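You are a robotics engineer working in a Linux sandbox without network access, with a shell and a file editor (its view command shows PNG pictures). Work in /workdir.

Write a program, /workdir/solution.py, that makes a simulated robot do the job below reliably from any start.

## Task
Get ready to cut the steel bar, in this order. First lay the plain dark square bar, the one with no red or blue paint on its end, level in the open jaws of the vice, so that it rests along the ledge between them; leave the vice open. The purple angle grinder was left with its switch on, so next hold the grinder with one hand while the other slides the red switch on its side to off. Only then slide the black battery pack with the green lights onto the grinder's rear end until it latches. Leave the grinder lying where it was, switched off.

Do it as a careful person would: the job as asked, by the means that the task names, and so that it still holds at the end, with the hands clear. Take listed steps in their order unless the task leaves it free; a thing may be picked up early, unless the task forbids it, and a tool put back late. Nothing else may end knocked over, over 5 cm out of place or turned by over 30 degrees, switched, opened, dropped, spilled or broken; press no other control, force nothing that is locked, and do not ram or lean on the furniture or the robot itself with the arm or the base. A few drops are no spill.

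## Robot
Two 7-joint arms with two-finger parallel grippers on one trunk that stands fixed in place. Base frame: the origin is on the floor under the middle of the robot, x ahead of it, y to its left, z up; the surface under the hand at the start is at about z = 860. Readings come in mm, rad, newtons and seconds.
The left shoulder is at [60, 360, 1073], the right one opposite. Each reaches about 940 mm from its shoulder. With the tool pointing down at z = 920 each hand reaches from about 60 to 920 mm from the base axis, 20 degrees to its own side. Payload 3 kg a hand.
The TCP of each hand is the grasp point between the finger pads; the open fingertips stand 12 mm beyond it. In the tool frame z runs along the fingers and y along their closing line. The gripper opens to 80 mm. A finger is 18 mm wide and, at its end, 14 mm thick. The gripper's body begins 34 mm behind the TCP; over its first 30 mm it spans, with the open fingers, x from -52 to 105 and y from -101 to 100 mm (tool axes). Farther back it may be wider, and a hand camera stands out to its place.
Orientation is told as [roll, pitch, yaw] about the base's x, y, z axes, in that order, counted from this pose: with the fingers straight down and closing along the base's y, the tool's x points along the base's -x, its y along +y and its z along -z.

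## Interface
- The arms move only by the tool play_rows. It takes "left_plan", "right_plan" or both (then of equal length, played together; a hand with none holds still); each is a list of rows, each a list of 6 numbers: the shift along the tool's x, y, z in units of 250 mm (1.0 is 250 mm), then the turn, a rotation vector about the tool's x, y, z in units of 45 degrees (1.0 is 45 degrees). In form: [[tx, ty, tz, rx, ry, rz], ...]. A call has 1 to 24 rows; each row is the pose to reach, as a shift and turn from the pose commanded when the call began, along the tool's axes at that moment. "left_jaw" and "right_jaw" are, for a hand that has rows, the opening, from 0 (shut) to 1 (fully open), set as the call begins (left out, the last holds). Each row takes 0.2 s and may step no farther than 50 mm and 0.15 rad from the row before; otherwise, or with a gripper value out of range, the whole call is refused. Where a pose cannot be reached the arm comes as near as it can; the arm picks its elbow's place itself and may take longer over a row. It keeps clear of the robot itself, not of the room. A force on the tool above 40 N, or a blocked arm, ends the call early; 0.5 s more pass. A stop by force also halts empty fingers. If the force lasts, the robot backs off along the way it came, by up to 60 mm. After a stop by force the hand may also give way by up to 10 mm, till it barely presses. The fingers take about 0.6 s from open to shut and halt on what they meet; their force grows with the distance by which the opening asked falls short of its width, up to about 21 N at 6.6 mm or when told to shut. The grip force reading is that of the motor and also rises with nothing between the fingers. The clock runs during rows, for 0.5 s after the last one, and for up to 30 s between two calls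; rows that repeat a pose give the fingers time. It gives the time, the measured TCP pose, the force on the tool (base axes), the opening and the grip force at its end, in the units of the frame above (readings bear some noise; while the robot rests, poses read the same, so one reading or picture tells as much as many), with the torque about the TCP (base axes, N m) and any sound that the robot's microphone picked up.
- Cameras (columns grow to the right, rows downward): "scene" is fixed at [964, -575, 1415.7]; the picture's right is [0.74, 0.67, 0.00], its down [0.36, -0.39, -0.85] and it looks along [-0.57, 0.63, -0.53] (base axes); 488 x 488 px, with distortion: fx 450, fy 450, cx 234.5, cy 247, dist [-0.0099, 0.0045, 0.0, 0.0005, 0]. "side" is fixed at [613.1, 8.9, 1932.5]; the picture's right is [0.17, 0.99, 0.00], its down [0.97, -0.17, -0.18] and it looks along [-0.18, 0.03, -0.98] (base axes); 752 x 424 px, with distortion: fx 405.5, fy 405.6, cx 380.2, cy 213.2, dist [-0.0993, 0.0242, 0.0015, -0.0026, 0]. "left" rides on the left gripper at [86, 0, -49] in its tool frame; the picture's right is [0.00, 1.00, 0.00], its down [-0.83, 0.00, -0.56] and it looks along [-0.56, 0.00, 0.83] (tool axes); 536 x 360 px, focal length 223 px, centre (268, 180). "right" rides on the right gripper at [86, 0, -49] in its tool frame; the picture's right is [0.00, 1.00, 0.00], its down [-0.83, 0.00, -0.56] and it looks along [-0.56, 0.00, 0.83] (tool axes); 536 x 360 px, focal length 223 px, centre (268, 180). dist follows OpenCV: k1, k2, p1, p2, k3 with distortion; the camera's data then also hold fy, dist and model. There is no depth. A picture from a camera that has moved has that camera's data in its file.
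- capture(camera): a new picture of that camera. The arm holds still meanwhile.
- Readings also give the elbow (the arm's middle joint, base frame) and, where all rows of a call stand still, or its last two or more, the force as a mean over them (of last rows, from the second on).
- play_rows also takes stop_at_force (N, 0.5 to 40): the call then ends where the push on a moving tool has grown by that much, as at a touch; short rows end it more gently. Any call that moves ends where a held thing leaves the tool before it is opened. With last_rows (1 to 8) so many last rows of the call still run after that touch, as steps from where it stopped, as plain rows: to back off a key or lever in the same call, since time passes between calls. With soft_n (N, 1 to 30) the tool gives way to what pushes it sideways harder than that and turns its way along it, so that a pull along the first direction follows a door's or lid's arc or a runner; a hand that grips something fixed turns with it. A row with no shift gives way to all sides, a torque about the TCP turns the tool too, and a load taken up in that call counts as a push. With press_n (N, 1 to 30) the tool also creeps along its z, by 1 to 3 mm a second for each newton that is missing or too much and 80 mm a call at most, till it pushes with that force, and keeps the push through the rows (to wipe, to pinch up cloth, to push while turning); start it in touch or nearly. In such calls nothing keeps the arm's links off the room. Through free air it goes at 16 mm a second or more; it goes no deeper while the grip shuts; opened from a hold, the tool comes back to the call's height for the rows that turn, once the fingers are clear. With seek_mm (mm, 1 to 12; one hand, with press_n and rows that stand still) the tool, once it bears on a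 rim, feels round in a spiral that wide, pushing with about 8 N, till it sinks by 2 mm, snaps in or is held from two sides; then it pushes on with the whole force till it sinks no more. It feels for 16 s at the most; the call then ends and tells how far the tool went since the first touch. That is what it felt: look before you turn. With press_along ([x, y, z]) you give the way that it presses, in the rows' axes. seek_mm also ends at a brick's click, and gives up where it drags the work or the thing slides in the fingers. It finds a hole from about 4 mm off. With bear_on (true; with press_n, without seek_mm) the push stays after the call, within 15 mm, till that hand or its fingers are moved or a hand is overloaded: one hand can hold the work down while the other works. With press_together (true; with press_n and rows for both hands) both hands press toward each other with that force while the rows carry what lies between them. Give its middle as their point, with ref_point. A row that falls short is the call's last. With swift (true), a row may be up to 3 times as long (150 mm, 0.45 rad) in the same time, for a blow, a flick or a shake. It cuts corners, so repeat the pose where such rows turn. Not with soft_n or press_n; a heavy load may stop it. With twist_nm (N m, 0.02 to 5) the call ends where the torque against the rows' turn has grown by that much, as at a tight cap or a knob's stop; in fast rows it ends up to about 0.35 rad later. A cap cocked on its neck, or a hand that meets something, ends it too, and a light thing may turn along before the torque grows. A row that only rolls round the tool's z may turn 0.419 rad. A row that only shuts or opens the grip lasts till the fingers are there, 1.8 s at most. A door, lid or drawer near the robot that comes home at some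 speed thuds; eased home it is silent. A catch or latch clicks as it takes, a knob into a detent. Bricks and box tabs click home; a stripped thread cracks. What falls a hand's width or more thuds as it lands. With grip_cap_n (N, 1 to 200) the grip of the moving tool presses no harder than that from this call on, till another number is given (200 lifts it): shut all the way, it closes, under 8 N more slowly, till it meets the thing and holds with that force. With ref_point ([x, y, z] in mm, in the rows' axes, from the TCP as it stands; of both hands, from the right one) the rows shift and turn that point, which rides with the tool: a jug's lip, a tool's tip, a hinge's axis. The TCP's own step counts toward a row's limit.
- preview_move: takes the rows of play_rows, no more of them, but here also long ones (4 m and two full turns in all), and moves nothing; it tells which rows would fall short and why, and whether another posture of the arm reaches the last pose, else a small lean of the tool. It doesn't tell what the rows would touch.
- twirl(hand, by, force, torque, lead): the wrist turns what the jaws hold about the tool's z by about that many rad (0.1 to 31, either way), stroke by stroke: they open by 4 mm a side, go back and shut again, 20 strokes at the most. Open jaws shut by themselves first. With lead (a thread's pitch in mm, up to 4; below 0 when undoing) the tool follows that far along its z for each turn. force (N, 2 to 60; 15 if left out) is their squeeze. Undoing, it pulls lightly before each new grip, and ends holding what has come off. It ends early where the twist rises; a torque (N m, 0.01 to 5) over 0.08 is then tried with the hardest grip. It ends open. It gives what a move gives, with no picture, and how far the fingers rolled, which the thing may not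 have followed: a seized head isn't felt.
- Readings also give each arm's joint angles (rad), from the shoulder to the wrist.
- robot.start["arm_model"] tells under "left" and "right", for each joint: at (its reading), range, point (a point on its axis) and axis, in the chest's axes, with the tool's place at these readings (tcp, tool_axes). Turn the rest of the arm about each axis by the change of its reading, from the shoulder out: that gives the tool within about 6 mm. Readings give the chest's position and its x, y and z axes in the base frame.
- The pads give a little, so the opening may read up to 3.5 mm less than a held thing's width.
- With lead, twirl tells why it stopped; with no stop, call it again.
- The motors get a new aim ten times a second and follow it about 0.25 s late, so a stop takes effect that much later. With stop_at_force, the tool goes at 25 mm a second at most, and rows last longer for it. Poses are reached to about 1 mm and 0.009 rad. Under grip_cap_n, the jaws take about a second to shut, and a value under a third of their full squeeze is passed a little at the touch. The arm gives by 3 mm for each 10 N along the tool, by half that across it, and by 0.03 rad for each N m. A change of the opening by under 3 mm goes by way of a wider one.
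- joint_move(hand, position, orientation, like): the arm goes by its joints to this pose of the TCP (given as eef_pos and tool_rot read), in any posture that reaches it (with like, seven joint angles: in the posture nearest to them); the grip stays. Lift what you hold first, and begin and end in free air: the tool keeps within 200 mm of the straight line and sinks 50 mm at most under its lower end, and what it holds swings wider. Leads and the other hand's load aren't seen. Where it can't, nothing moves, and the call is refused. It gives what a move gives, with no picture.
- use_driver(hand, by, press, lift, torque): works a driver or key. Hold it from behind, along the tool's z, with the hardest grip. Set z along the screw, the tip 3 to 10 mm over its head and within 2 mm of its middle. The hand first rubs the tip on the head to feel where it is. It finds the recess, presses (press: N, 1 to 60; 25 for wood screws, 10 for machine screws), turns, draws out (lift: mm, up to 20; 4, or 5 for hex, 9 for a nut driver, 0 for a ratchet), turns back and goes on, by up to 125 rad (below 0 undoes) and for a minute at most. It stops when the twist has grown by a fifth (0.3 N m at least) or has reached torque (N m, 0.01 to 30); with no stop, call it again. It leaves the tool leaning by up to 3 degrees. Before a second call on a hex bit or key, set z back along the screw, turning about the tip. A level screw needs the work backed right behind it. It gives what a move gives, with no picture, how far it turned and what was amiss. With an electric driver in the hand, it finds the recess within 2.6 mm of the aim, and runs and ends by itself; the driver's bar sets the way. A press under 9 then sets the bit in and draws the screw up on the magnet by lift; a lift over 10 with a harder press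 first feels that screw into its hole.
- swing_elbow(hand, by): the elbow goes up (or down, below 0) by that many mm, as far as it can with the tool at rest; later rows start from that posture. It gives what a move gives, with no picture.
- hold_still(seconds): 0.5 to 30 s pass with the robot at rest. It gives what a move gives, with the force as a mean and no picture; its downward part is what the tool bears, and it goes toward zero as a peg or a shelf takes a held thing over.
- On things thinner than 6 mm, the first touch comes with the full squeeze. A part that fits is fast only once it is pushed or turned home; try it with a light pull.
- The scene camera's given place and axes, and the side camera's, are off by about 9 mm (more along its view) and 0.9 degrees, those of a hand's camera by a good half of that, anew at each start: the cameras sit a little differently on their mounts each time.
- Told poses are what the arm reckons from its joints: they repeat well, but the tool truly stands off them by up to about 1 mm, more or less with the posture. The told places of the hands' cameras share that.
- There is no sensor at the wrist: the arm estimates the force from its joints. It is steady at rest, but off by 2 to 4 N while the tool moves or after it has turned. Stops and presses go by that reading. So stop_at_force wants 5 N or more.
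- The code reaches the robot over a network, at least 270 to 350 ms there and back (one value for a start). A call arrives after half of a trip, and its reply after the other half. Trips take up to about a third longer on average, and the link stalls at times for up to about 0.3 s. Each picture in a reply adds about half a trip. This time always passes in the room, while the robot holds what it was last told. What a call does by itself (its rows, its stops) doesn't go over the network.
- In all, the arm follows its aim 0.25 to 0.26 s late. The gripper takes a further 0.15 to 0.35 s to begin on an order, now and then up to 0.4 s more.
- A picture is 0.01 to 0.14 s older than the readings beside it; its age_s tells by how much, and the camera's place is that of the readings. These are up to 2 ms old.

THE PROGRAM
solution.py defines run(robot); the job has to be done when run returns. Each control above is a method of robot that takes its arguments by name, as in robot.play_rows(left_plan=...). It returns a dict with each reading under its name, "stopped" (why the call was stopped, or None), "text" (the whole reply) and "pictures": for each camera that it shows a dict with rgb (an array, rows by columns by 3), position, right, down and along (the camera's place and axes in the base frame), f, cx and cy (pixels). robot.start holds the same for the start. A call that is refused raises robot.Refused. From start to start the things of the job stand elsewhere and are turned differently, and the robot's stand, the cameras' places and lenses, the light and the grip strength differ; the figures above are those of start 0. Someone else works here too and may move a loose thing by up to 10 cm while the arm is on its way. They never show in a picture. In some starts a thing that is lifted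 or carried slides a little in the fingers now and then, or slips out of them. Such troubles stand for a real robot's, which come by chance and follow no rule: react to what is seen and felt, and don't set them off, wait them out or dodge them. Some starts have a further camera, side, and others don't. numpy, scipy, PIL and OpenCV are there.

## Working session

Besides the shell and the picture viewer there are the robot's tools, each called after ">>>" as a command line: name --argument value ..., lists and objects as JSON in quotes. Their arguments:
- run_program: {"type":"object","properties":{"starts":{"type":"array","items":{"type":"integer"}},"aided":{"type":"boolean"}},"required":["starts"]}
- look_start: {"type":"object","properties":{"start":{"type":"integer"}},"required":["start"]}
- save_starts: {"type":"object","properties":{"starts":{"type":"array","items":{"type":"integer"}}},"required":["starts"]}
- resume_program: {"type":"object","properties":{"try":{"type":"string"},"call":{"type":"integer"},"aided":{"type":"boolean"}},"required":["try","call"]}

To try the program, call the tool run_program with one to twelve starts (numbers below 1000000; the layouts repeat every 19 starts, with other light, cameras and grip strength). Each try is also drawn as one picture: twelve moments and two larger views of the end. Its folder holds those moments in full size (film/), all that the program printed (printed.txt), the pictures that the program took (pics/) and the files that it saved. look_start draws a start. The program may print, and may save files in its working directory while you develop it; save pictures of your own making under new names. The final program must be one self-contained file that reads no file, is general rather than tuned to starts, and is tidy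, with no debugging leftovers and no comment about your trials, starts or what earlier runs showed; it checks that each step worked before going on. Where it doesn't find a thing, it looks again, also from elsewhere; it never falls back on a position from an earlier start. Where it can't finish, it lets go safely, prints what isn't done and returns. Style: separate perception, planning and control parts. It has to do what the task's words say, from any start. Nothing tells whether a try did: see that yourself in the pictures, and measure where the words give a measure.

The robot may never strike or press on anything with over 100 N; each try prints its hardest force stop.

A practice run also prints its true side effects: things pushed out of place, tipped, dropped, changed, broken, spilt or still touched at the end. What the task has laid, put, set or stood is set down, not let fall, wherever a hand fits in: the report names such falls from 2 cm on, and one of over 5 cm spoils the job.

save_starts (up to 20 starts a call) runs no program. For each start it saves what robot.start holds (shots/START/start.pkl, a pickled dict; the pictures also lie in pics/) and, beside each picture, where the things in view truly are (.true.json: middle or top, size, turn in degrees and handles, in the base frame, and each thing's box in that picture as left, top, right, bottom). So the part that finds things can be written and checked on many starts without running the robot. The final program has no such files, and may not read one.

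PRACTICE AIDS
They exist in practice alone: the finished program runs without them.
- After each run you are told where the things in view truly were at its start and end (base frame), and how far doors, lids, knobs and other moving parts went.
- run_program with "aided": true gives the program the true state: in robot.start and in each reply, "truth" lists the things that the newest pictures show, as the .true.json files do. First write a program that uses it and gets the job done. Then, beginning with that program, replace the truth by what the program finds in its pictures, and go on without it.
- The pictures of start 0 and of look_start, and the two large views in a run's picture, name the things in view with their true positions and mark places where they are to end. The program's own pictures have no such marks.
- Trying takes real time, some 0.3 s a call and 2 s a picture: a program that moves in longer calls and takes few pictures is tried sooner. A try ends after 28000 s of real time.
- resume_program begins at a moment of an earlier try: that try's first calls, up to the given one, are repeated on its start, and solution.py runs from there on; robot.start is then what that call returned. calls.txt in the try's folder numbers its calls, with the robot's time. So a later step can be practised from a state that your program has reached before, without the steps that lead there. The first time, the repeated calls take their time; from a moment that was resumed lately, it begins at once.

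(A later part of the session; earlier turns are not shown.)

```bash
cd /workdir; cat p/40_arm.py p/45_plan.py
```

```text
# ----------------------------------------------------------------------------------------------
# Planning
# ----------------------------------------------------------------------------------------------

class Arm:
    """Kinematics of one arm, for many postures at once. Joint angles are in rad."""

    REST = np.array([0, 0, 0, 1.9, 0, 1.4, -0.8])
    PULL = np.array([0.1, 0.05, 0.15, 0, 0.05, 0, 0])
    ROLLS = (-3.0, -0.8, 1.4)
    LINK_RADIUS = 70
    HAND = [(0, -45, -15, 30), (0, 45, -15, 30), (0, -70, -80, 55), (0, 0, -80, 50), (0, 70, -80, 55),
            (88, 0, -65, 30), (0, 0, -150, 55), (0, 0, -220, 55)]

    def __init__(self, start, side):
        model = start["arm_model"][side]
        chest = frame(start["chest position"], rigid(start["chest axes"]))
        self.side, self.zero = side, np.array(model["at"])
        self.low, self.high = np.array(model["range"]).T
        self.points = apply(chest, model["point"])
        self.axes = unit(np.array(model["axis"]) @ chest[:3, :3].T)
        self.tool = chest @ frame(model["tcp"], rigid(model["tool_axes"]))
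        self.skews = np.array([np.cross(np.eye(3), axis) for axis in self.axes])
        shoulders = [apply(chest, arm["point"][0]) for name, arm in start["arm_model"].items() if name != side]
        self.other_base = np.array([(*shoulders[0] - (0, 0, drop), self.LINK_RADIUS) for drop in (0, 100, 200)])

    def forward(self, postures):
        """The tool's poses, and the points and axes of the joints."""
        angles = (np.atleast_2d(postures) - self.zero)[..., None, None]
        motion = np.tile(np.eye(4), (len(angles), 1, 1))
        points, axes = [], []
        for j, skew in enumerate(self.skews):
            rotation = motion[:, :3, :3]
            points.append(rotation @ self.points[j] + motion[:, :3, 3])
            axes.append(rotation @ self.axes[j])
            swing = np.sin(angles[:, j]) * skew + (1 - np.cos(angles[:, j])) * (skew @ skew)
            motion[:, :3, :3] = rotation + rotation @ swing
            motion[:, :3, 3] = points[-1] - motion[:, :3, :3] @ self.points[j]
        return motion @ self.tool, np.stack(points, 1), np.stack(axes, 1)

    def follow(self, poses, postures, rounds):
        """Postures for the poses near the given ones, and the ease of each: 0 to 1, or -1."""
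        middle, half = (self.low + self.high) / 2, (self.high - self.low) / 2
        for k in range(rounds):
            now, points, axes = self.forward(postures)
            spin = Rotation.from_matrix(poses[:, :3, :3] @ now[:, :3, :3].transpose(0, 2, 1))
            error = np.c_[(poses - now)[:, :3, 3] / 300, spin.as_rotvec()]
            rates = np.concatenate([np.cross(axes, now[:, None, :3, 3] - points) / 300, axes], 2)
            jacobian = rates.transpose(0, 2, 1)
            wish = (self.REST - postures) * self.PULL - 0.6 * ((postures - middle) / half) ** 7
            wish *= k < rounds - 6
            left = error[..., None] - jacobian @ wish[..., None]
            step = (rates @ np.linalg.solve(jacobian @ rates + 2e-3 * np.eye(6), left))[..., 0] + wish
            step *= np.minimum(1, 0.4 / (abs(step).max(1, keepdims=True) + 1e-9))
            postures = np.clip(postures + step, self.low + 0.02, self.high - 0.02)
        margin = np.minimum(postures - self.low, self.high - postures).min(1)
        ease = np.minimum(np.minimum(margin / 0.5, (postures[:, 3] - 0.6) / 0.4), 1)
        reached = (np.linalg.norm(error, axis=1) < 0.003) & (ease > 0.15)
        reached &= ball_gap(self.balls(postures)[1], self.other_base) > 80
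        return postures, np.where(reached, ease, -1.0)

    def solve(self, chains):
        """For each chain of poses: the postures that lead through it most easily, and their ease."""
        count, chains = len(chains), np.repeat(chains, len(self.ROLLS), 0)
        postures = np.tile(self.REST, (len(chains), 1))
        postures[:, 6] = np.resize(self.ROLLS, len(chains))
        steps, ease = [], 1
        for poses in chains.transpose(1, 0, 2, 3):
            postures, ease_here = self.follow(poses, postures, rounds=16 if steps else 40)
            steps.append(postures)
            ease = np.minimum(ease, ease_here)
        merit = ease - 0.01 * abs(postures - self.REST).sum(1)
        best = merit.reshape(count, -1).argmax(1) + len(self.ROLLS) * np.arange(count)
        return np.stack(steps, 1)[best], ease[best]

    def legs(self, start, goal):
        """The ends of legs on the joints' straight way, on each of which the tool goes nearly straight."""
        places = self.forward(np.linspace(start, goal, 9))[0][:, :3, 3]
        stray = np.linalg.norm(places - np.linspace(places[0], places[-1], 9), axis=1).max()
        if stray < 140 and places[:, 2].min() > places[[0, -1], 2].min() - 35:
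            return [goal]
        return self.legs(start, (start + goal) / 2) + self.legs((start + goal) / 2, goal)

    def balls(self, postures, load=()):
        """Balls (x, y, z, radius) that cover the links, and such as cover the hand and its load."""
        tools, points, _ = self.forward(postures)
        joints = np.concatenate([points[:, :1] - (0, 0, 300), points[:, [0, 2, 3, 4]]], 1)
        links = np.concatenate(np.linspace(joints[:, :-1], joints[:, 1:], 6), 1)
        hand = np.array([*self.HAND, *[(*point, 8) for point in load]], float)
        centres = hand[:, :3] @ tools[:, :3, :3].transpose(0, 2, 1) + tools[:, None, :3, 3]
        return np.insert(links, 3, self.LINK_RADIUS, 2), np.insert(centres, 3, hand[:, 3], 2)


def back(tool, distance):
    return tool @ shift(z=-distance)


def steep(tool):
    return tool[2, 2] < -0.4


def upright(pose):
    return pose[2, 2] > 0.97


def hand_at(tool, opening):
    return [Thing(PALM, tool), Thing(fingers(round(opening)), tool)]


def ball_gap(firsts, seconds):
    distances = np.linalg.norm(firsts[..., None, :3] - seconds[..., None, :, :3], axis=-1)
    return (distances - firsts[..., None, 3] - seconds[..., None, :, 3]).min((-2, -1))


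def sight(target, yaw, lean, distance):
    """The tool's pose at which its camera looks at the target, leaning so much from straight down."""
    slant = np.degrees(np.arccos(CAMERA[2, 2]))
    aim = turn("zy", yaw, slant - lean) @ DOWN @ frame(rotation=CAMERA[:3, :3])
    return frame(target) @ aim @ shift(z=-distance) @ inverse(CAMERA)


def cheapest(options, surcharge):
    """Of the options, which are (cost, ...), the cheapest once the surcharge is added, or None."""
    best, lowest = None, np.inf
    for option in sorted(options, key=lambda option: option[0]):
        if option[0] >= lowest:
            break
        total = option[0] + surcharge(*option[1:])
        if total < lowest:
            best, lowest = option[1:], total
    return best


def tightness(room, wanted=15, needed=6):
    """The surcharge for having this much room."""
    return np.inf if room < needed else 1.5 * max(0, wanted - room) / (wanted - needed)


Grasp = namedtuple("Grasp", "tool width opening")


def bar_grasps(offsets=(64, 52, 76, 40)):
    """Grasps near an end of the bar, as the fingers have to stay outside the jaws; with their costs."""
    for end, offset, tilt, flip in product((0, 180), offsets, (0, 10, -10, 20, -20), (0, 180)):
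        dip = FINGER_REACH * np.cos(np.radians(tilt)) + FINGER_WIDTH / 2 * abs(np.sin(np.radians(tilt)))
        tool = turn("z", end) @ shift(offset, 0, dip + 1 - BAR_WIDTH / 2) @ turn("yz", tilt, flip) @ DOWN
        yield abs(offset - 64) / 25 + abs(tilt) / 22 + flip / 900, Grasp(tool, BAR_WIDTH, 36)


def pack_grasps():
    """Grasps across the top of the pack, as deep as the palm allows, that leave its plate and its tab free."""
    for lean, flip in [*product((0, 15, -15, 30, 45, 55), [0]), *product((0, -15, -30), [180])]:
        tool = shift(-3, 0, 22) @ turn("yz", -lean, 180 + flip) @ DOWN
        while gap([Thing(PALM, tool)], [Thing(PACK, np.eye(4))]) < 4:
            tool = above(tool, 1)
        yield abs(lean) / 60 + flip / 200, Grasp(tool, PACK_SIZE[1], FULL_OPENING)


def edge_grasps():
    """Grasps by which a fallen pack is moved or turned onto its next face, clear of its tab."""
    aims = [(45, 30), (55, 30), (65, 30), (135, 30), (90, 30), (90, 12), (45, 22), (135, 22)]
    for axis, (rank, (slant, depth)), way, flip in product("xy", enumerate(aims), (1, -1), (0, 180)):
        aim = shift(z=28 * np.cos(np.radians(slant)) * (axis == "y")) @ turn(axis, way * slant) @ DOWN
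        tool = aim @ shift(z=PACK.bottom(inverse(aim)) + depth) @ turn("z", flip + 90 * (axis == "x"))
        width = PACK_SIZE["xy".index(axis)]
        yield rank / 8, Grasp(tool, width, min(width + 16, FULL_OPENING))


def grinder_grasps():
    """Grasps that lean away from the switch: across the foot either way, or round the side handle."""
    for lean, flip in [*product((45, 55, 30, 15), [0]), *product((45, 55), [180])]:
        tool = shift(FOOT_MIDDLE + 1, 0, FOOT_TOP - 9) @ turn("yz", -lean, flip) @ DOWN
        yield flip / 400, Grasp(tool, FOOT_WIDTH, FULL_OPENING)
    for lean, flip in [*product((45, 60, 72), [90]), *product((45, 55), [-90])]:
        tool = shift(FOOT_MIDDLE, lean / 4, FOOT_TOP - 6) @ turn("xz", -lean, flip) @ DOWN
        yield 0.6 - flip / 500, Grasp(tool, FOOT_DEPTH, 40)
    for out, flip in product((20, 40), (90, -90)):
        tool = shift(0, HANDLE_GRIP, AXIS_LEVEL) @ turn("yxz", 28, out, flip) @ DOWN @ shift(z=-3)
        yield 0.8, Grasp(tool, HANDLE_WIDTH, 56)


def switch_pushes():
    """Poses of the shut hand about the corner of a fingertip that works the switch."""
    corner = shift(-FINGER_WIDTH / 2, -FINGER_THICKNESS, FINGER_REACH)
    slants = ((28, 25, 12), (20, 25, 12), (36, 25, 12), (28, 25, 30), (36, 15, 12), (28, 15, 12),
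              (12, 25, 12), (28, 35, 0), (20, 35, 0))
    for (rank, (out, lean, twist)), flip in product(enumerate(slants), (0, 180)):
        tool = turn("xyz", out, -lean, 180 + twist) @ DOWN @ inverse(corner) @ turn("z", flip)
        yield rank / 40 + flip / 400, tool


class Planner:
    """Chooses hands, grasps and ways that are within reach and clear of things."""

    HOVER, NEAR, OPEN_SPACE = 145, 60, 65
    HEADROOM, CARRY, BACK_WALL = 125, 153, 130
    SWITCH_WAY = ((RIDGE + 7, -60, 160), (RIDGE + 7, -44, AXIS_LEVEL + 2),
                  (RIDGE + 7, SWITCH_SIDE, AXIS_LEVEL + 2), (RIDGE - 14, SWITCH_SIDE, AXIS_LEVEL + 2))
    SURVEY = ((600, 400, 70, 10), (560, 130, 45, 35), (600, 330, 0, 35), (430, 330, 0, 0),
              (450, 40, -60, 0), (700, 200, -80, 10), (520, 300, -100, 40), (720, 380, -170, 0),
              (500, 200, -175, 35))

    def __init__(self, scene, start):
        self.scene, self.arms = scene, {side: Arm(start, side) for side in SIDES}
        self.failures = []

    def blame(self, side, tool):
        """The surcharge for a grasp like those that have failed."""
        return sum(blame for failed_side, failed, blame in self.failures
                   if failed_side == side and max(difference(failed, tool)) < 20)

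    @staticmethod
    def blindness(tool):
        """The surcharge for a grasp from which the camera sees the thing only from the side."""
        return 0 if looks_down(tool @ CAMERA) else 0.7

    @staticmethod
    def parking(side):
        return shift(330, SIDES[side] * 620, 1250) @ DOWN

    def survey(self, side):
        sign = SIDES[side]
        return [sight((x, sign * y, self.scene.bench), sign * yaw, lean, 410) for x, y, yaw, lean in self.SURVEY]

    def views(self, place):
        """The nearer hand, and poses from which it sees the place from several sides."""
        side = "left" if place[1] > 0 else "right"
        poses = np.array([sight((*place[:2], self.scene.bench), yaw, lean, 370)
                          for yaw in range(0, 360, 72) for lean in (15, 35)])
        ease = self.arms[side].solve(poses[:, None])[1].reshape(-1, 2)
        return side, [poses[2 * k + pair.argmax()] for k, pair in enumerate(ease) if pair.max() > 0]

    def carried(self, name, pose):
        return SHAPES[name].resting(pose, self.scene.bench + self.CARRY)

    def hover(self, tool, distance=HOVER):
        """The tool drawn back, and raised if need be until the whole hand is above the things."""
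        tool = back(tool, distance)
        low = min(apply(pose, shape.rim)[:, 2].min() for shape, pose in hand_at(tool, FULL_OPENING))
        return above(tool, max(0, self.scene.bench + self.HEADROOM + 10 - low))

    def stations(self, name, pose, tool):
        """The tool's poses round a thing that it grasps: at a distance, on it, and lifting it."""
        lifted = pose if name == "grinder" else self.carried(name, pose)
        return [self.hover(pose @ tool), pose @ tool, lifted @ tool]

    def room(self, tools, opening, things):
        """The hand's least distance from the things, and its palm's from the bench."""
        low = min(apply(tool, PALM.rim)[:, 2].min() for tool in tools) - self.scene.bench
        return min(low, gap([part for tool in tools for part in hand_at(tool, opening)], things))

    def room_to_grasp(self, name, pose, grasp):
        tool = pose @ grasp.tool
        near = back(tool, self.NEAR)
        tools = [tool, *line(tool, near, 30, 1), *line(near, self.hover(tool), 45, 1)]
        if gap([Thing(PALM, grasp.tool)], [Thing(SHAPES[name], np.eye(4))]) < 2:
            return 0
        return self.room(tools, grasp.opening, self.scene.things(name))

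    def way_out(self, side, name, pose, grasp, open_space=None, spare=1):
        """The thing's poses on a free way up, which may first have to slide it out from under another.

        Where open space is asked for, the way stays on the bench and ends so far from other things.
        A plan needs something to spare, as the thing will be gripped a little otherwise.
        """
        others, top = self.scene.things(name), self.carried(name, pose)

        def room(poses, least):
            return min(gap([Thing(SHAPES[name], pose) for pose in poses], others, least),
                       self.room([pose @ grasp.tool for pose in poses], grasp.width, others))

        start = above(pose, 2 if open_space else 5)
        needed = min(room([start], 8), 8) - 2 + spare
        for x, y in sorted(product((0, 30, -30, 60, -60, 100, -100), repeat=2), key=lambda xy: np.hypot(*xy)):
            aside = shift(*turn("z", heading(pose))[:3, :2] @ (x, y))
            way = [start, aside @ start, aside @ (start if open_space else top)]
            if open_space and gap([Thing(SHAPES[name], way[1])], others, open_space) < open_space:
                continue
            if (room(line(*way[:2], 10, 1), 8) >= needed and room(line(*way[1:], 12, 1), 12) >= min(needed + 3, 10)
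                    and self.arms[side].solve([np.array(way) @ grasp.tool])[1][0] > 0.25 * spare):
                return way
        return None

    def bar_goals(self, tool):
        """Poses of the bar along the ledge, as central as the fingers allow."""
        end = np.sign(tool[0, 3])
        tips = apply(tool, [(x * FINGER_WIDTH / 2, 0, FINGER_REACH) for x in (-1, 1)])
        spare = max(0, JAW_END + 5 - (end * tips[:, 0]).min())
        ledge = self.scene.poses["vice"] @ shift(GAP_MIDDLE, 0, LEDGE_TOP + BAR_WIDTH / 2)
        return [ledge @ turn("z", yaw) @ shift(end * spare) for yaw in (90, -90)]

    def pack_goals(self, _tool):
        return [self.scene.poses["grinder"] @ PACK_HOME]

    def transfer(self, name, grasps, goals, needed=6):
        """The hand and the grasp with which to take the thing to one of its goals, and which that is."""
        pose, options = self.scene.poses[name], []
        moves = [(cost, grasp, k, goal) for cost, grasp in grasps for k, goal in enumerate(goals(grasp.tool))
                 if steep(pose @ grasp.tool) and steep(goal @ grasp.tool)]
        if not moves:
            return None
        for side, arm in self.arms.items():
            fetch = arm.solve([self.stations(name, pose, grasp.tool) for _, grasp, _, _ in moves])[1]
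            place = arm.solve([self.stations(name, goal, grasp.tool)[::-1] for _, grasp, _, goal in moves])[1]
            options += [(cost - ease + self.blame(side, pose @ grasp.tool) + self.blindness(pose @ grasp.tool),
                         side, grasp, k, goal)
                        for (cost, grasp, k, goal), ease in zip(moves, np.minimum(fetch, place)) if ease > 0]

        def surcharge(side, grasp, _k, goal):
            cost = tightness(self.room_to_grasp(name, pose, grasp), needed=needed)
            if cost == np.inf or self.room_to_grasp(name, goal, grasp) < 2:
                return np.inf
            return cost if self.way_out(side, name, pose, grasp) else np.inf

        best = cheapest(options, surcharge)
        return best and best[:3]

    def handy(self, pack, grasps):
        """Whether the pack would be free at this pose, and easy to take by one of the grasps."""
        if gap([Thing(PACK, pack)], self.scene.things("pack")) < 10:
            return False
        chains = [self.stations("pack", pack, grasp.tool) for grasp in grasps
                  if steep(pack @ grasp.tool) and self.room_to_grasp("pack", pack, grasp) > 12]
        return bool(chains) and any(arm.solve(chains)[1].max() > 0.4 for arm in self.arms.values())

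    def open_places(self, count):
        """The places farthest from things on that part of the bench which the job's things have taken up."""
        known = np.array([*self.scene.first_seen.values(), self.pack_goals(None)[0][:3, 3]])
        xs, ys = np.linspace(known.min(0), known.max(0), 9).T[:2]
        places = np.array(list(product(xs, ys)))
        rims = np.vstack([apply(pose, shape.rim)[:, :2] for shape, pose in self.scene.things("pack")])
        room = np.linalg.norm(places[:, None] - rims, axis=2).min(1)
        strain = abs(np.hypot(*places.T) - 600)
        return places[np.argsort(0.3 * strain - np.minimum(room, 160))[:count]]

    def righting(self):
        """The hand, grasp and goal that stand the pack up in the open, or lay it where that can be done next."""
        pose = self.scene.poses["pack"]
        places = [] if upright(pose) else [pose[:2, 3]]
        places += [self.scene.first_seen["pack"][:2], *self.open_places(4)]
        free = [(cost, grasp) for cost, grasp in edge_grasps()
                if steep(pose @ grasp.tool) and self.room_to_grasp("pack", pose, grasp) > 2]
        upward = [grasp for cost, grasp in edge_grasps() if cost == 0 and steep(grasp.tool)]
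        faces = [(np.eye(4), [next(pack_grasps())[1]])]
        faces += [(turn(axis, angle), upward) for axis in "xy" for angle in (90, -90)]
        for face, sequels in faces:
            grasps = [(cost, grasp) for cost, grasp in free if steep(face @ grasp.tool)]
            for place in places if grasps else ():
                goals = [shift(*place) @ PACK.resting(turn("z", yaw) @ face, self.scene.bench)
                         for yaw in range(0, 360, 45)]
                goals = [goal for goal in goals if self.handy(goal, sequels)]
                if plan := self.transfer("pack", grasps, lambda _tool: goals, needed=2):
                    return *plan[:2], goals[plan[2]]
        return None

    def dragging(self):
        """The hand and the grasp with which to drag the bar into the open."""
        pose, grasps, options = self.scene.poses["bar"], list(bar_grasps((0, 40, 64, 85, 100))), []
        for side, arm in self.arms.items():
            eases = arm.solve([self.stations("bar", pose, grasp.tool)[:2] for _, grasp in grasps])[1]
            options += [(cost / 3 - ease + self.blame(side, pose @ grasp.tool), side, grasp)
                        for (cost, grasp), ease in zip(grasps, eases) if ease > 0]

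        def surcharge(side, grasp):
            cost = tightness(self.room_to_grasp("bar", pose, grasp), needed=2)
            return cost if cost < np.inf and self.way_out(side, "bar", pose, grasp, self.OPEN_SPACE) else np.inf

        return cheapest(options, surcharge)

    def switch_way(self, push):
        return [self.scene.poses["grinder"] @ shift(*corner) @ push for corner in self.SWITCH_WAY]

    def switching(self):
        """The hand that holds the grinder, its grasp, and how the other hand pushes the switch."""
        grinder, holds, pushes = self.scene.poses["grinder"], list(grinder_grasps()), list(switch_pushes())
        options = []
        for side, other in (tuple(SIDES), tuple(SIDES)[::-1]):
            held = self.arms[side].solve([self.stations("grinder", grinder, grasp.tool) for _, grasp in holds])
            pushed = self.arms[other].solve([self.switch_way(push) for _, push in pushes])
            for (hold, postures, ease), (push, path, push_ease) in product(zip(holds, *held), zip(pushes, *pushed)):
                if min(ease, push_ease) > 0:
                    blame = self.blame(side, grinder @ hold[1].tool) + self.blame(other, grinder @ push[1])
                    cost = hold[0] + push[0] - (ease + push_ease) / 2 + blame
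                    options.append((cost, side, hold[1], push[1], other, postures[1], path))

        def surcharge(side, grasp, push, other, posture, path):
            links, hand = self.arms[side].balls(posture)
            other_links, other_hand = self.arms[other].balls(path)
            apart = min(ball_gap(np.hstack([links, hand]), other_links).min(), ball_gap(links, other_hand).min())
            if apart < 10:
                return np.inf
            way = self.switch_way(push)
            tools = [way[0], *line(way[0], way[1], 45, 1), way[-1]]
            holder = hand_at(grinder @ grasp.tool, grasp.opening)
            room = min(self.room(tools, 0, [*holder, *self.scene.things("grinder")]),
                       self.room_to_grasp("grinder", grinder, grasp))
            return tightness(room, 25) + tightness(apart, 60, 10)

        best = cheapest(options, surcharge)
        return best and best[:3]

    def route(self, side, start, goal, load, other_posture):
        """The postures on a way to the goal that keeps hand and load clear of things and the other arm."""
        arm, middle = self.arms[side], (start + goal) / 2
        other = next(self.arms[name] for name in SIDES if name != side)
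        detours = middle + np.random.default_rng(0).normal(0, np.linspace([0.03] * 7, 0.45, 200))
        vias = np.vstack([middle, np.clip(detours, arm.low + 0.3, arm.high - 0.3)])
        paths = np.vstack([np.linspace(start, vias, 12), np.linspace(vias, goal, 12)])
        links, hand = arm.balls(paths.reshape(-1, 7), load)
        room = np.min([(hand[..., 2] - hand[..., 3]).min(1) - self.scene.bench - self.HEADROOM,
                       (hand[..., 0] - hand[..., 3]).min(1) - self.BACK_WALL,
                       ball_gap(np.hstack([links, hand]), np.hstack(other.balls(other_posture))) - 50], 0)
        room = room.reshape(paths.shape[:2])
        enough = min(room[0, 0] - 5, room[-1, 0] - 5, 0)
        best = np.argmax(np.minimum(room.min(0), enough) - 5 * np.linalg.norm(vias - middle, axis=1))
        return arm.legs(start, vias[best]) + arm.legs(vias[best], goal) if best else arm.legs(start, goal)
```

```bash
cd /workdir; cat p/50_hand.py p/60_job.py
```

```text
# ----------------------------------------------------------------------------------------------
# Control
# ----------------------------------------------------------------------------------------------

Load = namedtuple("Load", "name grasp spot")


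class Hand:
    """Moves one arm and its gripper, and keeps their latest readings."""

    MAX_ROWS, SHIFT_UNIT, TURN_UNIT = 24, 250, np.pi / 4

    def __init__(self, robot, side):
        self.robot, self.side, self.eye = robot, side, Eye()
        self.pose, self.load, self.heard, self.squeezing = None, None, "", False
        self.read(robot.start)

    def read(self, reply):
        """Takes in a reply, and tells whether its call ran to the end."""
        position, angles, self.posture, self.opening, self.force = (
            np.array(reply[f"{self.side}_{key}"])
            for key in ("eef_pos", "tool_rot", "joint angles", "grip_width", "contact_force"))
        self.last_pose = self.pose
        self.pose = frame(position, Rotation.from_euler("xyz", angles).as_matrix()) @ DOWN
        self.heard += reply.get("heard") or ""
        if self.load and not self.spans(self.load.grasp.width):
            raise Slip(f"the {self.load.name} slipped out of the fingers")
        return not reply["stopped"]

    def spans(self, width):
        return abs(self.opening - width) < 3.5

    def look(self):
        picture = self.robot.capture(camera=self.side)["pictures"][self.side]
        return self.eye.take(picture, self.pose, float(self.opening))

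    @property
    def load_pose(self):
        return self.pose @ inverse(self.load.grasp.tool)

    def carried(self):
        """The thing in the hand, as a list of one or none."""
        return [Thing(SHAPES[self.load.name], self.load_pose)] if self.load else []

    def body(self):
        return hand_at(self.pose, float(self.opening)) + self.carried()

    def swing(self, pose, posture):
        """Goes through free air, by the joints."""
        angles = Rotation.from_matrix((pose @ DOWN)[:3, :3]).as_euler("xyz")
        try:
            reply = self.robot.joint_move(hand=self.side, position=pose[:3, 3].tolist(),
                                          orientation=angles.tolist(), like=posture.tolist())
        except self.robot.Refused:
            raise NoWay(f"the {self.side} arm finds no way") from None
        if not self.read(reply):
            raise Retry(f"the {self.side} arm was stopped on its way")

    def play(self, rows, **options):
        return self.read(self.robot.play_rows(**{f"{self.side}_plan": rows}, **options))

    def glide(self, *poses, step=25, guard=None):
        """Goes along straight lines, ending early at the guard's force; tells whether it arrived."""
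        path = [pose for ends in zip((self.pose, *poses), poses) for pose in line(*ends, step, 4)]
        options = {"stop_at_force": guard} if guard else {}
        for first in range(0, len(path), self.MAX_ROWS):
            moves = inverse(self.pose) @ np.array(path[first:first + self.MAX_ROWS])
            spins = Rotation.from_matrix(moves[:, :3, :3]).as_rotvec()
            if not self.play(np.c_[moves[:, :3, 3] / self.SHIFT_UNIT, spins / self.TURN_UNIT].tolist(), **options):
                return False
        return difference(self.pose, poses[-1])[0] < 5

    def move(self, *poses, step=25, guard=None):
        """A glide that has to arrive."""
        if not self.glide(*poses, step=step, guard=guard):
            raise Retry(f"the {self.side} hand did not get through")

    def settle(self, pose):
        """Takes out the small error that a longer move has left."""
        for _ in range(2):
            if max(difference(self.pose, pose)) > 0.4:
                self.glide(pose, pose)

    def set_jaw(self, opening):
        self.play([[0] * 6] * 3, **{f"{self.side}_jaw": opening / FULL_OPENING})
        self.squeezing = self.opening > opening + 5


# ----------------------------------------------------------------------------------------------
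# The job
# ----------------------------------------------------------------------------------------------

class Job:
    """The steps of the job. Each one checks its result, and raises Retry if it has not worked."""

    ATTEMPTS = 12

    def __init__(self, robot):
        self.scene = Scene()
        self.planner = Planner(self.scene, robot.start)
        self.hands = {side: Hand(robot, side) for side in SIDES}
        self.trying, self.dropped = [], set()

    # Getting about

    def other(self, hand):
        return next(other for other in self.hands.values() if other is not hand)

    def go(self, hand, *poses):
        """Takes the hand to the first pose, in a posture that leads on through the others."""
        arm = self.planner.arms[hand.side]
        postures, ease = arm.solve([poses])
        if ease[0] < 0:
            raise NoWay(f"the {hand.side} arm does not reach")
        load = [point for shape, pose in hand.carried()
                for point in apply(inverse(hand.pose) @ pose, shape.rim[::len(shape.rim) // 30])]
        *vias, goal = self.planner.route(hand.side, hand.posture, postures[0, 0], load, self.other(hand).posture)
        for via in vias:
            hand.swing(arm.forward(via)[0][0], via)
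        hand.swing(poses[0], goal)

    def park(self, hand):
        if difference(hand.pose, self.planner.parking(hand.side))[0] > 20:
            self.go(hand, self.planner.parking(hand.side))

    def use(self, side):
        """That side's hand, once the other one is out of its way."""
        self.park(self.other(self.hands[side]))
        return self.hands[side]

    def rise(self, hand):
        """Backs the hand away from the things on the bench."""
        if difference(hand.pose, self.planner.hover(hand.pose, 0))[0] > 5:
            near = back(hand.pose, self.planner.NEAR)
            hand.glide(near, self.planner.hover(near, 0), step=15)

    # Finding things

    def survey(self):
        """Looks over the bench with both cameras, calibrates them, and finds the things."""
        shots, points = [], []
        for side in SIDES:
            hand = self.use(side)
            for shot in self.tour(hand, self.planner.survey(side)):
                hand.eye.learn(shot)
                shots.append(shot)
            points.append(hand.eye.calibrate(shots[-1].focal))
        self.scene.map_bench(shots, np.vstack(points))

    def tour(self, hand, poses):
        """Shots from those of the poses that the hand gets to."""
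        for pose in poses:
            try:
                self.go(hand, pose)
            except Retry:
                continue
            yield hand.look()

    def circle(self, place):
        """Shots of a place from all round."""
        side, poses = self.planner.views(place)
        yield from self.tour(self.use(side), poses)

    def find(self, name):
        """Makes sure that the thing's place is known: looks round where it last was, then everywhere."""
        if name in self.scene.poses:
            return
        place = self.scene.last_seen[name][:3, 3] if name in self.scene.last_seen else None
        shots = [] if place is None else list(self.circle(place))
        if not (shots and self.scene.locate(name, shots, place)):
            for side in SIDES:
                shots += self.tour(self.use(side), self.planner.survey(side))
            if not self.scene.locate(name, shots):
                raise GiveUp(f"the {name} is nowhere to be seen")
        found = self.scene.poses[name][:3, 3]
        if place is None or np.hypot(*(found - place)[:2]) > 80:
            self.scene.locate(name, list(self.circle(found)) or shots, found)

    def doubt(self, name, trouble):
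        """Ends the attempt, so that the next one looks for the thing afresh."""
        self.scene.forget(name, self.scene.poses[name])
        raise Retry(trouble)

    def watch(self, hand, name, shot):
        """Measures the thing's pose anew, and tells whether it is about where it was."""
        before, hiding = self.scene.poses[name], hand.carried() + self.other(hand).body()
        if not self.scene.track(name, shot, hiding):
            self.doubt(name, f"the {name} is not where it was")
        distance, angle = difference(before, self.scene.poses[name])
        return distance < 10 and angle < 5

    # Handling things

    def grip(self, hand, name, grasp):
        """Closes in on the thing, looking again on the way, and shuts the fingers on it."""
        self.trying.append((hand.side, self.scene.poses[name] @ grasp.tool))
        self.go(hand, *self.planner.stations(name, self.scene.poses[name], grasp.tool))
        if not hand.spans(grasp.opening):
            hand.set_jaw(grasp.opening)
        for distance in (self.planner.NEAR, 0):
            if not self.watch(hand, name, hand.look()):
                raise Retry(f"the {name} has moved")
            tool = self.scene.poses[name] @ grasp.tool
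            if not distance:
                hand.settle(back(tool, self.planner.NEAR))
            hand.glide(back(tool, distance), step=10, guard=9)
            if difference(hand.pose, back(tool, distance))[0] > 4:
                self.doubt(name, f"something was in the way to the {name}")
        hand.set_jaw(0)
        if not hand.spans(grasp.width):
            hand.set_jaw(grasp.opening)
            self.doubt(name, f"the fingers missed the {name}")

    def seize(self, side, name, grasp):
        """Grips the thing as a load; gives the hand."""
        hand = self.use(side)
        self.grip(hand, name, grasp)
        pose = self.scene.poses[name]
        self.scene.forget(name, pose)
        hand.load, hand.heard = Load(name, grasp._replace(tool=inverse(pose) @ hand.pose), pose), ""
        return hand

    def lift(self, hand, open_space=None):
        """Takes the load along its way out."""
        name, grasp, spot = hand.load
        way = self.planner.way_out(hand.side, name, spot, grasp, open_space, spare=0)
        if not way:
            raise Retry(f"there is no way out for the {name}")
        hand.load = hand.load._replace(spot=above(way[-1], spot[2, 3] - way[-1][2, 3]))
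        hand.move(*[pose @ grasp.tool for pose in way], step=10)
        if -hand.force[2] > 2 * PACK_WEIGHT + 1:
            raise Retry(f"what is lifted is too heavy for the {name}")
        self.inspect_load(hand, hand.look())
        if name == "pack" and max(difference(grasp.tool, hand.load.grasp.tool)) > 10:
            self.let_down(hand)
            raise Slip("the pack has slid too far in the fingers")

    def inspect_load(self, hand, shot):
        """Measures how the thing now sits between the fingers."""
        name, grasp, _ = hand.load
        tool = in_hand(name, grasp.tool, shot, self.scene.things())
        if tool is not None:
            hand.load = hand.load._replace(grasp=grasp._replace(tool=tool))

    def bring(self, hand, goal):
        """Carries the load to above the goal."""
        self.go(hand, *self.planner.stations(hand.load.name, goal, hand.load.grasp.tool)[::-1])

    def lower(self, hand, goal):
        """Lowers the load until it bears on something; gives its height over the goal then."""
        tool = goal @ hand.load.grasp.tool
        height = hand.pose[2, 3] - tool[2, 3]
        if height < 16 or hand.glide(above(tool, height), above(tool, 16), step=10, guard=9):
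            hand.glide(above(tool, -12), step=1.5, guard=6)
        return hand.pose[2, 3] - tool[2, 3]

    def release(self, hand):
        """Lets go of the load and backs off; gives the pose at which it was left."""
        load, pose = hand.load, hand.load_pose
        hand.load = None
        self.scene.forget(load.name, pose)
        hand.set_jaw(load.grasp.opening)
        self.rise(hand)
        return pose

    def set_down(self, hand, goal):
        """Carries the load to the goal and leaves it there."""
        self.bring(hand, goal)
        self.inspect_load(hand, hand.look())
        self.lower(hand, goal)
        self.release(hand)

    def let_down(self, hand):
        """Leaves the load on what is right below it."""
        self.lower(hand, SHAPES[hand.load.name].resting(hand.load_pose, self.scene.bench))
        self.release(hand)

    def put_back(self, hand):
        """Leaves the load where it is, if it is hardly lifted, or else on the spot from which it came."""
        name, grasp, spot = hand.load
        if hand.load_pose[2, 3] - spot[2, 3] < 10:
            self.let_down(hand)
        else:
            hand.glide(self.planner.carried(name, hand.load_pose) @ grasp.tool, step=10)
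            self.set_down(hand, spot)

    def recover(self):
        """Sets down what is held, and takes both hands up."""
        for hand, set_down in product(self.hands.values(), (self.put_back, self.put_back, self.let_down)):
            if hand.load and hand.spans(hand.load.grasp.width):
                try:
                    set_down(hand)
                except Retry as trouble:
                    print(f"While putting things back: {trouble}.")
            if hand.load and not hand.spans(hand.load.grasp.width):
                halfway = shift(*(hand.last_pose - hand.pose)[:3, 3] / 2)
                self.scene.forget(hand.load.name, halfway @ hand.load_pose)
                self.dropped.add(hand.load.name)
                hand.load = None
        for hand in sorted(self.hands.values(), key=lambda hand: hand.opening):
            if hand.squeezing:
                hand.set_jaw(min(hand.opening + 24, FULL_OPENING))
            self.rise(hand)

    def persist(self, step):
        for _ in range(self.ATTEMPTS):
            self.trying = []
            try:
                return step()
            except Retry as trouble:
                print(f"Trying again: {trouble}.")
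                self.planner.failures += [(*attempt, trouble.blame) for attempt in self.trying[-1:]]
                self.recover()
        raise GiveUp("too many attempts went wrong")

    # The steps

    def lay_bar(self):
        self.find("vice")
        self.find("bar")
        if self.scene.on_ledge(self.scene.poses["bar"]):
            return
        plan = self.planner.transfer("bar", bar_grasps(), self.planner.bar_goals)
        if not plan and (drag := self.planner.dragging()):
            hand = self.seize(drag[0], "bar", drag[1])
            self.lift(hand, self.planner.OPEN_SPACE)
            self.let_down(hand)
            self.find("bar")
            plan = self.planner.transfer("bar", bar_grasps(), self.planner.bar_goals)
        if not plan:
            self.doubt("bar", "neither hand can take the bar to the vice")
        side, grasp, choice = plan
        hand = self.seize(side, "bar", grasp)
        self.lift(hand)
        self.bring(hand, self.planner.bar_goals(hand.load.grasp.tool)[choice])
        for _ in range(3):
            shot = hand.look()
            self.inspect_load(hand, shot)
            self.scene.track("vice", shot, hand.carried())
            goal = self.planner.bar_goals(hand.load.grasp.tool)[choice]
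            if self.lower(hand, goal) < 5:
                break
            hand.move(self.planner.carried("bar", goal) @ hand.load.grasp.tool, step=10)
        else:
            raise Retry("the bar does not go down between the jaws")
        self.release(hand)
        hand.set_jaw(FULL_OPENING)
        if not self.scene.shows_bar_laid([hand.look()]):
            raise Retry("the bar is not seen on the ledge")

    def switch_off(self):
        self.find("grinder")
        plan = self.planner.switching()
        if not plan:
            self.doubt("grinder", "the hands cannot both get at the grinder")
        side, grasp, push = plan
        holder = self.use(side)
        pusher = self.other(holder)
        self.grip(holder, "grinder", grasp)
        pusher.set_jaw(0)
        self.trying.append((pusher.side, self.scene.poses["grinder"] @ push))
        self.go(pusher, *self.planner.switch_way(push))
        for depth in (0, 1.5, 3, None):
            shot = pusher.look()
            self.watch(pusher, "grinder", shot)
            place = switch_place(self.scene.poses["grinder"], shot, holder.body())
            if "click" in pusher.heard if place is None else place < (SWITCH_ON + 2 * SWITCH_OFF) / 3:
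                break
            if depth is None or not holder.spans(grasp.width):
                raise Retry("the switch did not go to off")
            self.push_switch(pusher, push, depth)
        self.park(pusher)
        holder.set_jaw(grasp.opening)
        self.rise(holder)

    def push_switch(self, hand, push, depth):
        over, beside, start, end = self.planner.switch_way(push)
        inward = shift(*depth * self.scene.poses["grinder"][:3, 1])
        hand.move(beside, step=10, guard=9)
        hand.settle(beside)
        hand.glide(inward @ start, step=1.5, guard=6)
        hand.glide(end @ inverse(start) @ hand.pose, step=1.5, guard=10)
        hand.glide(beside, step=5)
        hand.move(over, step=15)

    def ready_pack(self):
        """Stands up and shifts the pack, if need be, until a hand can take it to the grinder; gives that plan."""
        for _ in range(4):
            self.find("pack")
            if upright(self.scene.poses["pack"]):
                if plan := self.planner.transfer("pack", pack_grasps(), self.planner.pack_goals):
                    return plan
            plan = self.planner.righting()
            if not plan:
                self.doubt("pack", "neither hand can get at the pack")
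            side, grasp, goal = plan
            hand = self.seize(side, "pack", grasp)
            self.lift(hand)
            self.set_down(hand, goal)
        raise Retry("the pack does not come to stand well")

    def fit_pack(self):
        self.find("grinder")
        plan = self.ready_pack()
        hand = self.seize(plan[0], "pack", plan[1])
        if self.scene.at_home(hand.load_pose):
            latched = self.latch(hand)
        else:
            self.lift(hand)
            latched = False
        if not (latched or any(self.offer_pack(hand) for _ in range(3))):
            raise Retry("the pack does not latch")
        pose = self.release(hand)
        if not any(map(self.scene.shows_pack_fitted, chain([hand.look()], self.circle(pose[:3, 3])))):
            raise GiveUp("the pack has latched, but is not seen on the grinder")

    def offer_pack(self, hand):
        """Takes the pack over the rails and, if the grinder is still there, tries to slide it on."""
        home, = self.planner.pack_goals(None)
        tool = hand.load.grasp.tool
        self.bring(hand, home)
        hand.move(self.planner.carried("pack", home) @ shift(-30 if tool[0, 0] > 0 else 140) @ tool)
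        shot = hand.look()
        self.inspect_load(hand, shot)
        if not self.watch(hand, "grinder", shot):
            return False
        self.slide_down(hand)
        return self.latch(hand)

    def slide_down(self, hand):
        """Feels for the opening of the rails, and slides the pack down between them as far as it goes."""
        home, = self.planner.pack_goals(None)
        entry, behind = RAIL_TOP - PACK_HOME[2, 3] - PLATE_END, 1.5
        height = entry + FOOT_TOP - RAIL_TOP + 6

        def tool(x, y, z):
            return home @ shift(x, y, z) @ hand.load.grasp.tool

        hand.glide(tool(-behind, 0, height + 25), step=15, guard=9)
        for aside in (0, 1.5, -1.5, 3, -3):
            if hand.glide(tool(-behind, aside, height), step=5, guard=9):
                hand.settle(tool(-behind, aside, height))
                if hand.glide(tool(-behind, aside, entry - 8), step=2, guard=6):
                    hand.glide(tool(0, aside, 10), step=5, guard=9)
                    hand.glide(tool(0, aside, -7), step=1.5, guard=10)
            height = hand.load_pose[2, 3] - home[2, 3]
            if height < entry - 8:
                return
            behind += 2 * (height > entry + 5)
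            height += 5
            hand.glide(above(hand.pose, 5), step=2)

    def latch(self, hand):
        """Presses the pack home and tells whether it has latched; if it has not, lifts it off."""
        pose, tool = hand.load_pose, hand.load.grasp.tool
        if "snap" not in hand.heard and self.scene.at_home(pose):
            hand.glide(pose @ shift(5) @ tool, step=1, guard=6)
            hand.glide(above(hand.pose, -7), step=1, guard=12)
        if "snap" in hand.heard or self.holds_fast(hand):
            return True
        hand.move(self.planner.carried("pack", pose) @ shift(-1.5) @ tool, step=5)
        return False

    @staticmethod
    def holds_fast(hand):
        """Tries the pack with a light pull, and sets it back if the grinder comes along."""
        seat = hand.pose
        hand.glide(above(seat, 8), step=2)
        if "snap" not in hand.heard and -hand.force[2] < PACK_WEIGHT + 5:
            return False
        hand.glide(seat, step=2)
        return True

    def finish(self):
        """Makes sure that a falling pack has not knocked the bar out of the vice, and clears the hands."""
        if "pack" in self.dropped:
            self.scene.forget("bar", self.scene.poses.get("bar", self.scene.poses["vice"]))
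            self.lay_bar()
        for hand in self.hands.values():
            if hand.pose[2, 3] < self.scene.bench + 300:
                hand.glide(above(hand.pose, self.scene.bench + 350 - hand.pose[2, 3]))


def run(robot):
    job = Job(robot)
    steps = {"the bar is not laid in the vice": job.lay_bar,
             "the grinder is not switched off": job.switch_off,
             "the battery pack is not on the grinder": job.fit_pack,
             "the hands are not drawn back": job.finish}
    try:
        job.persist(job.survey)
        for missing, step in list(steps.items()):
            job.persist(step)
            del steps[missing]
    except (GiveUp, robot.Refused) as trouble:
        print(f"Giving up: {trouble}.")
        job.recover()
    print(f"Not done: {'; '.join(steps)}." if steps else "Done.")
```

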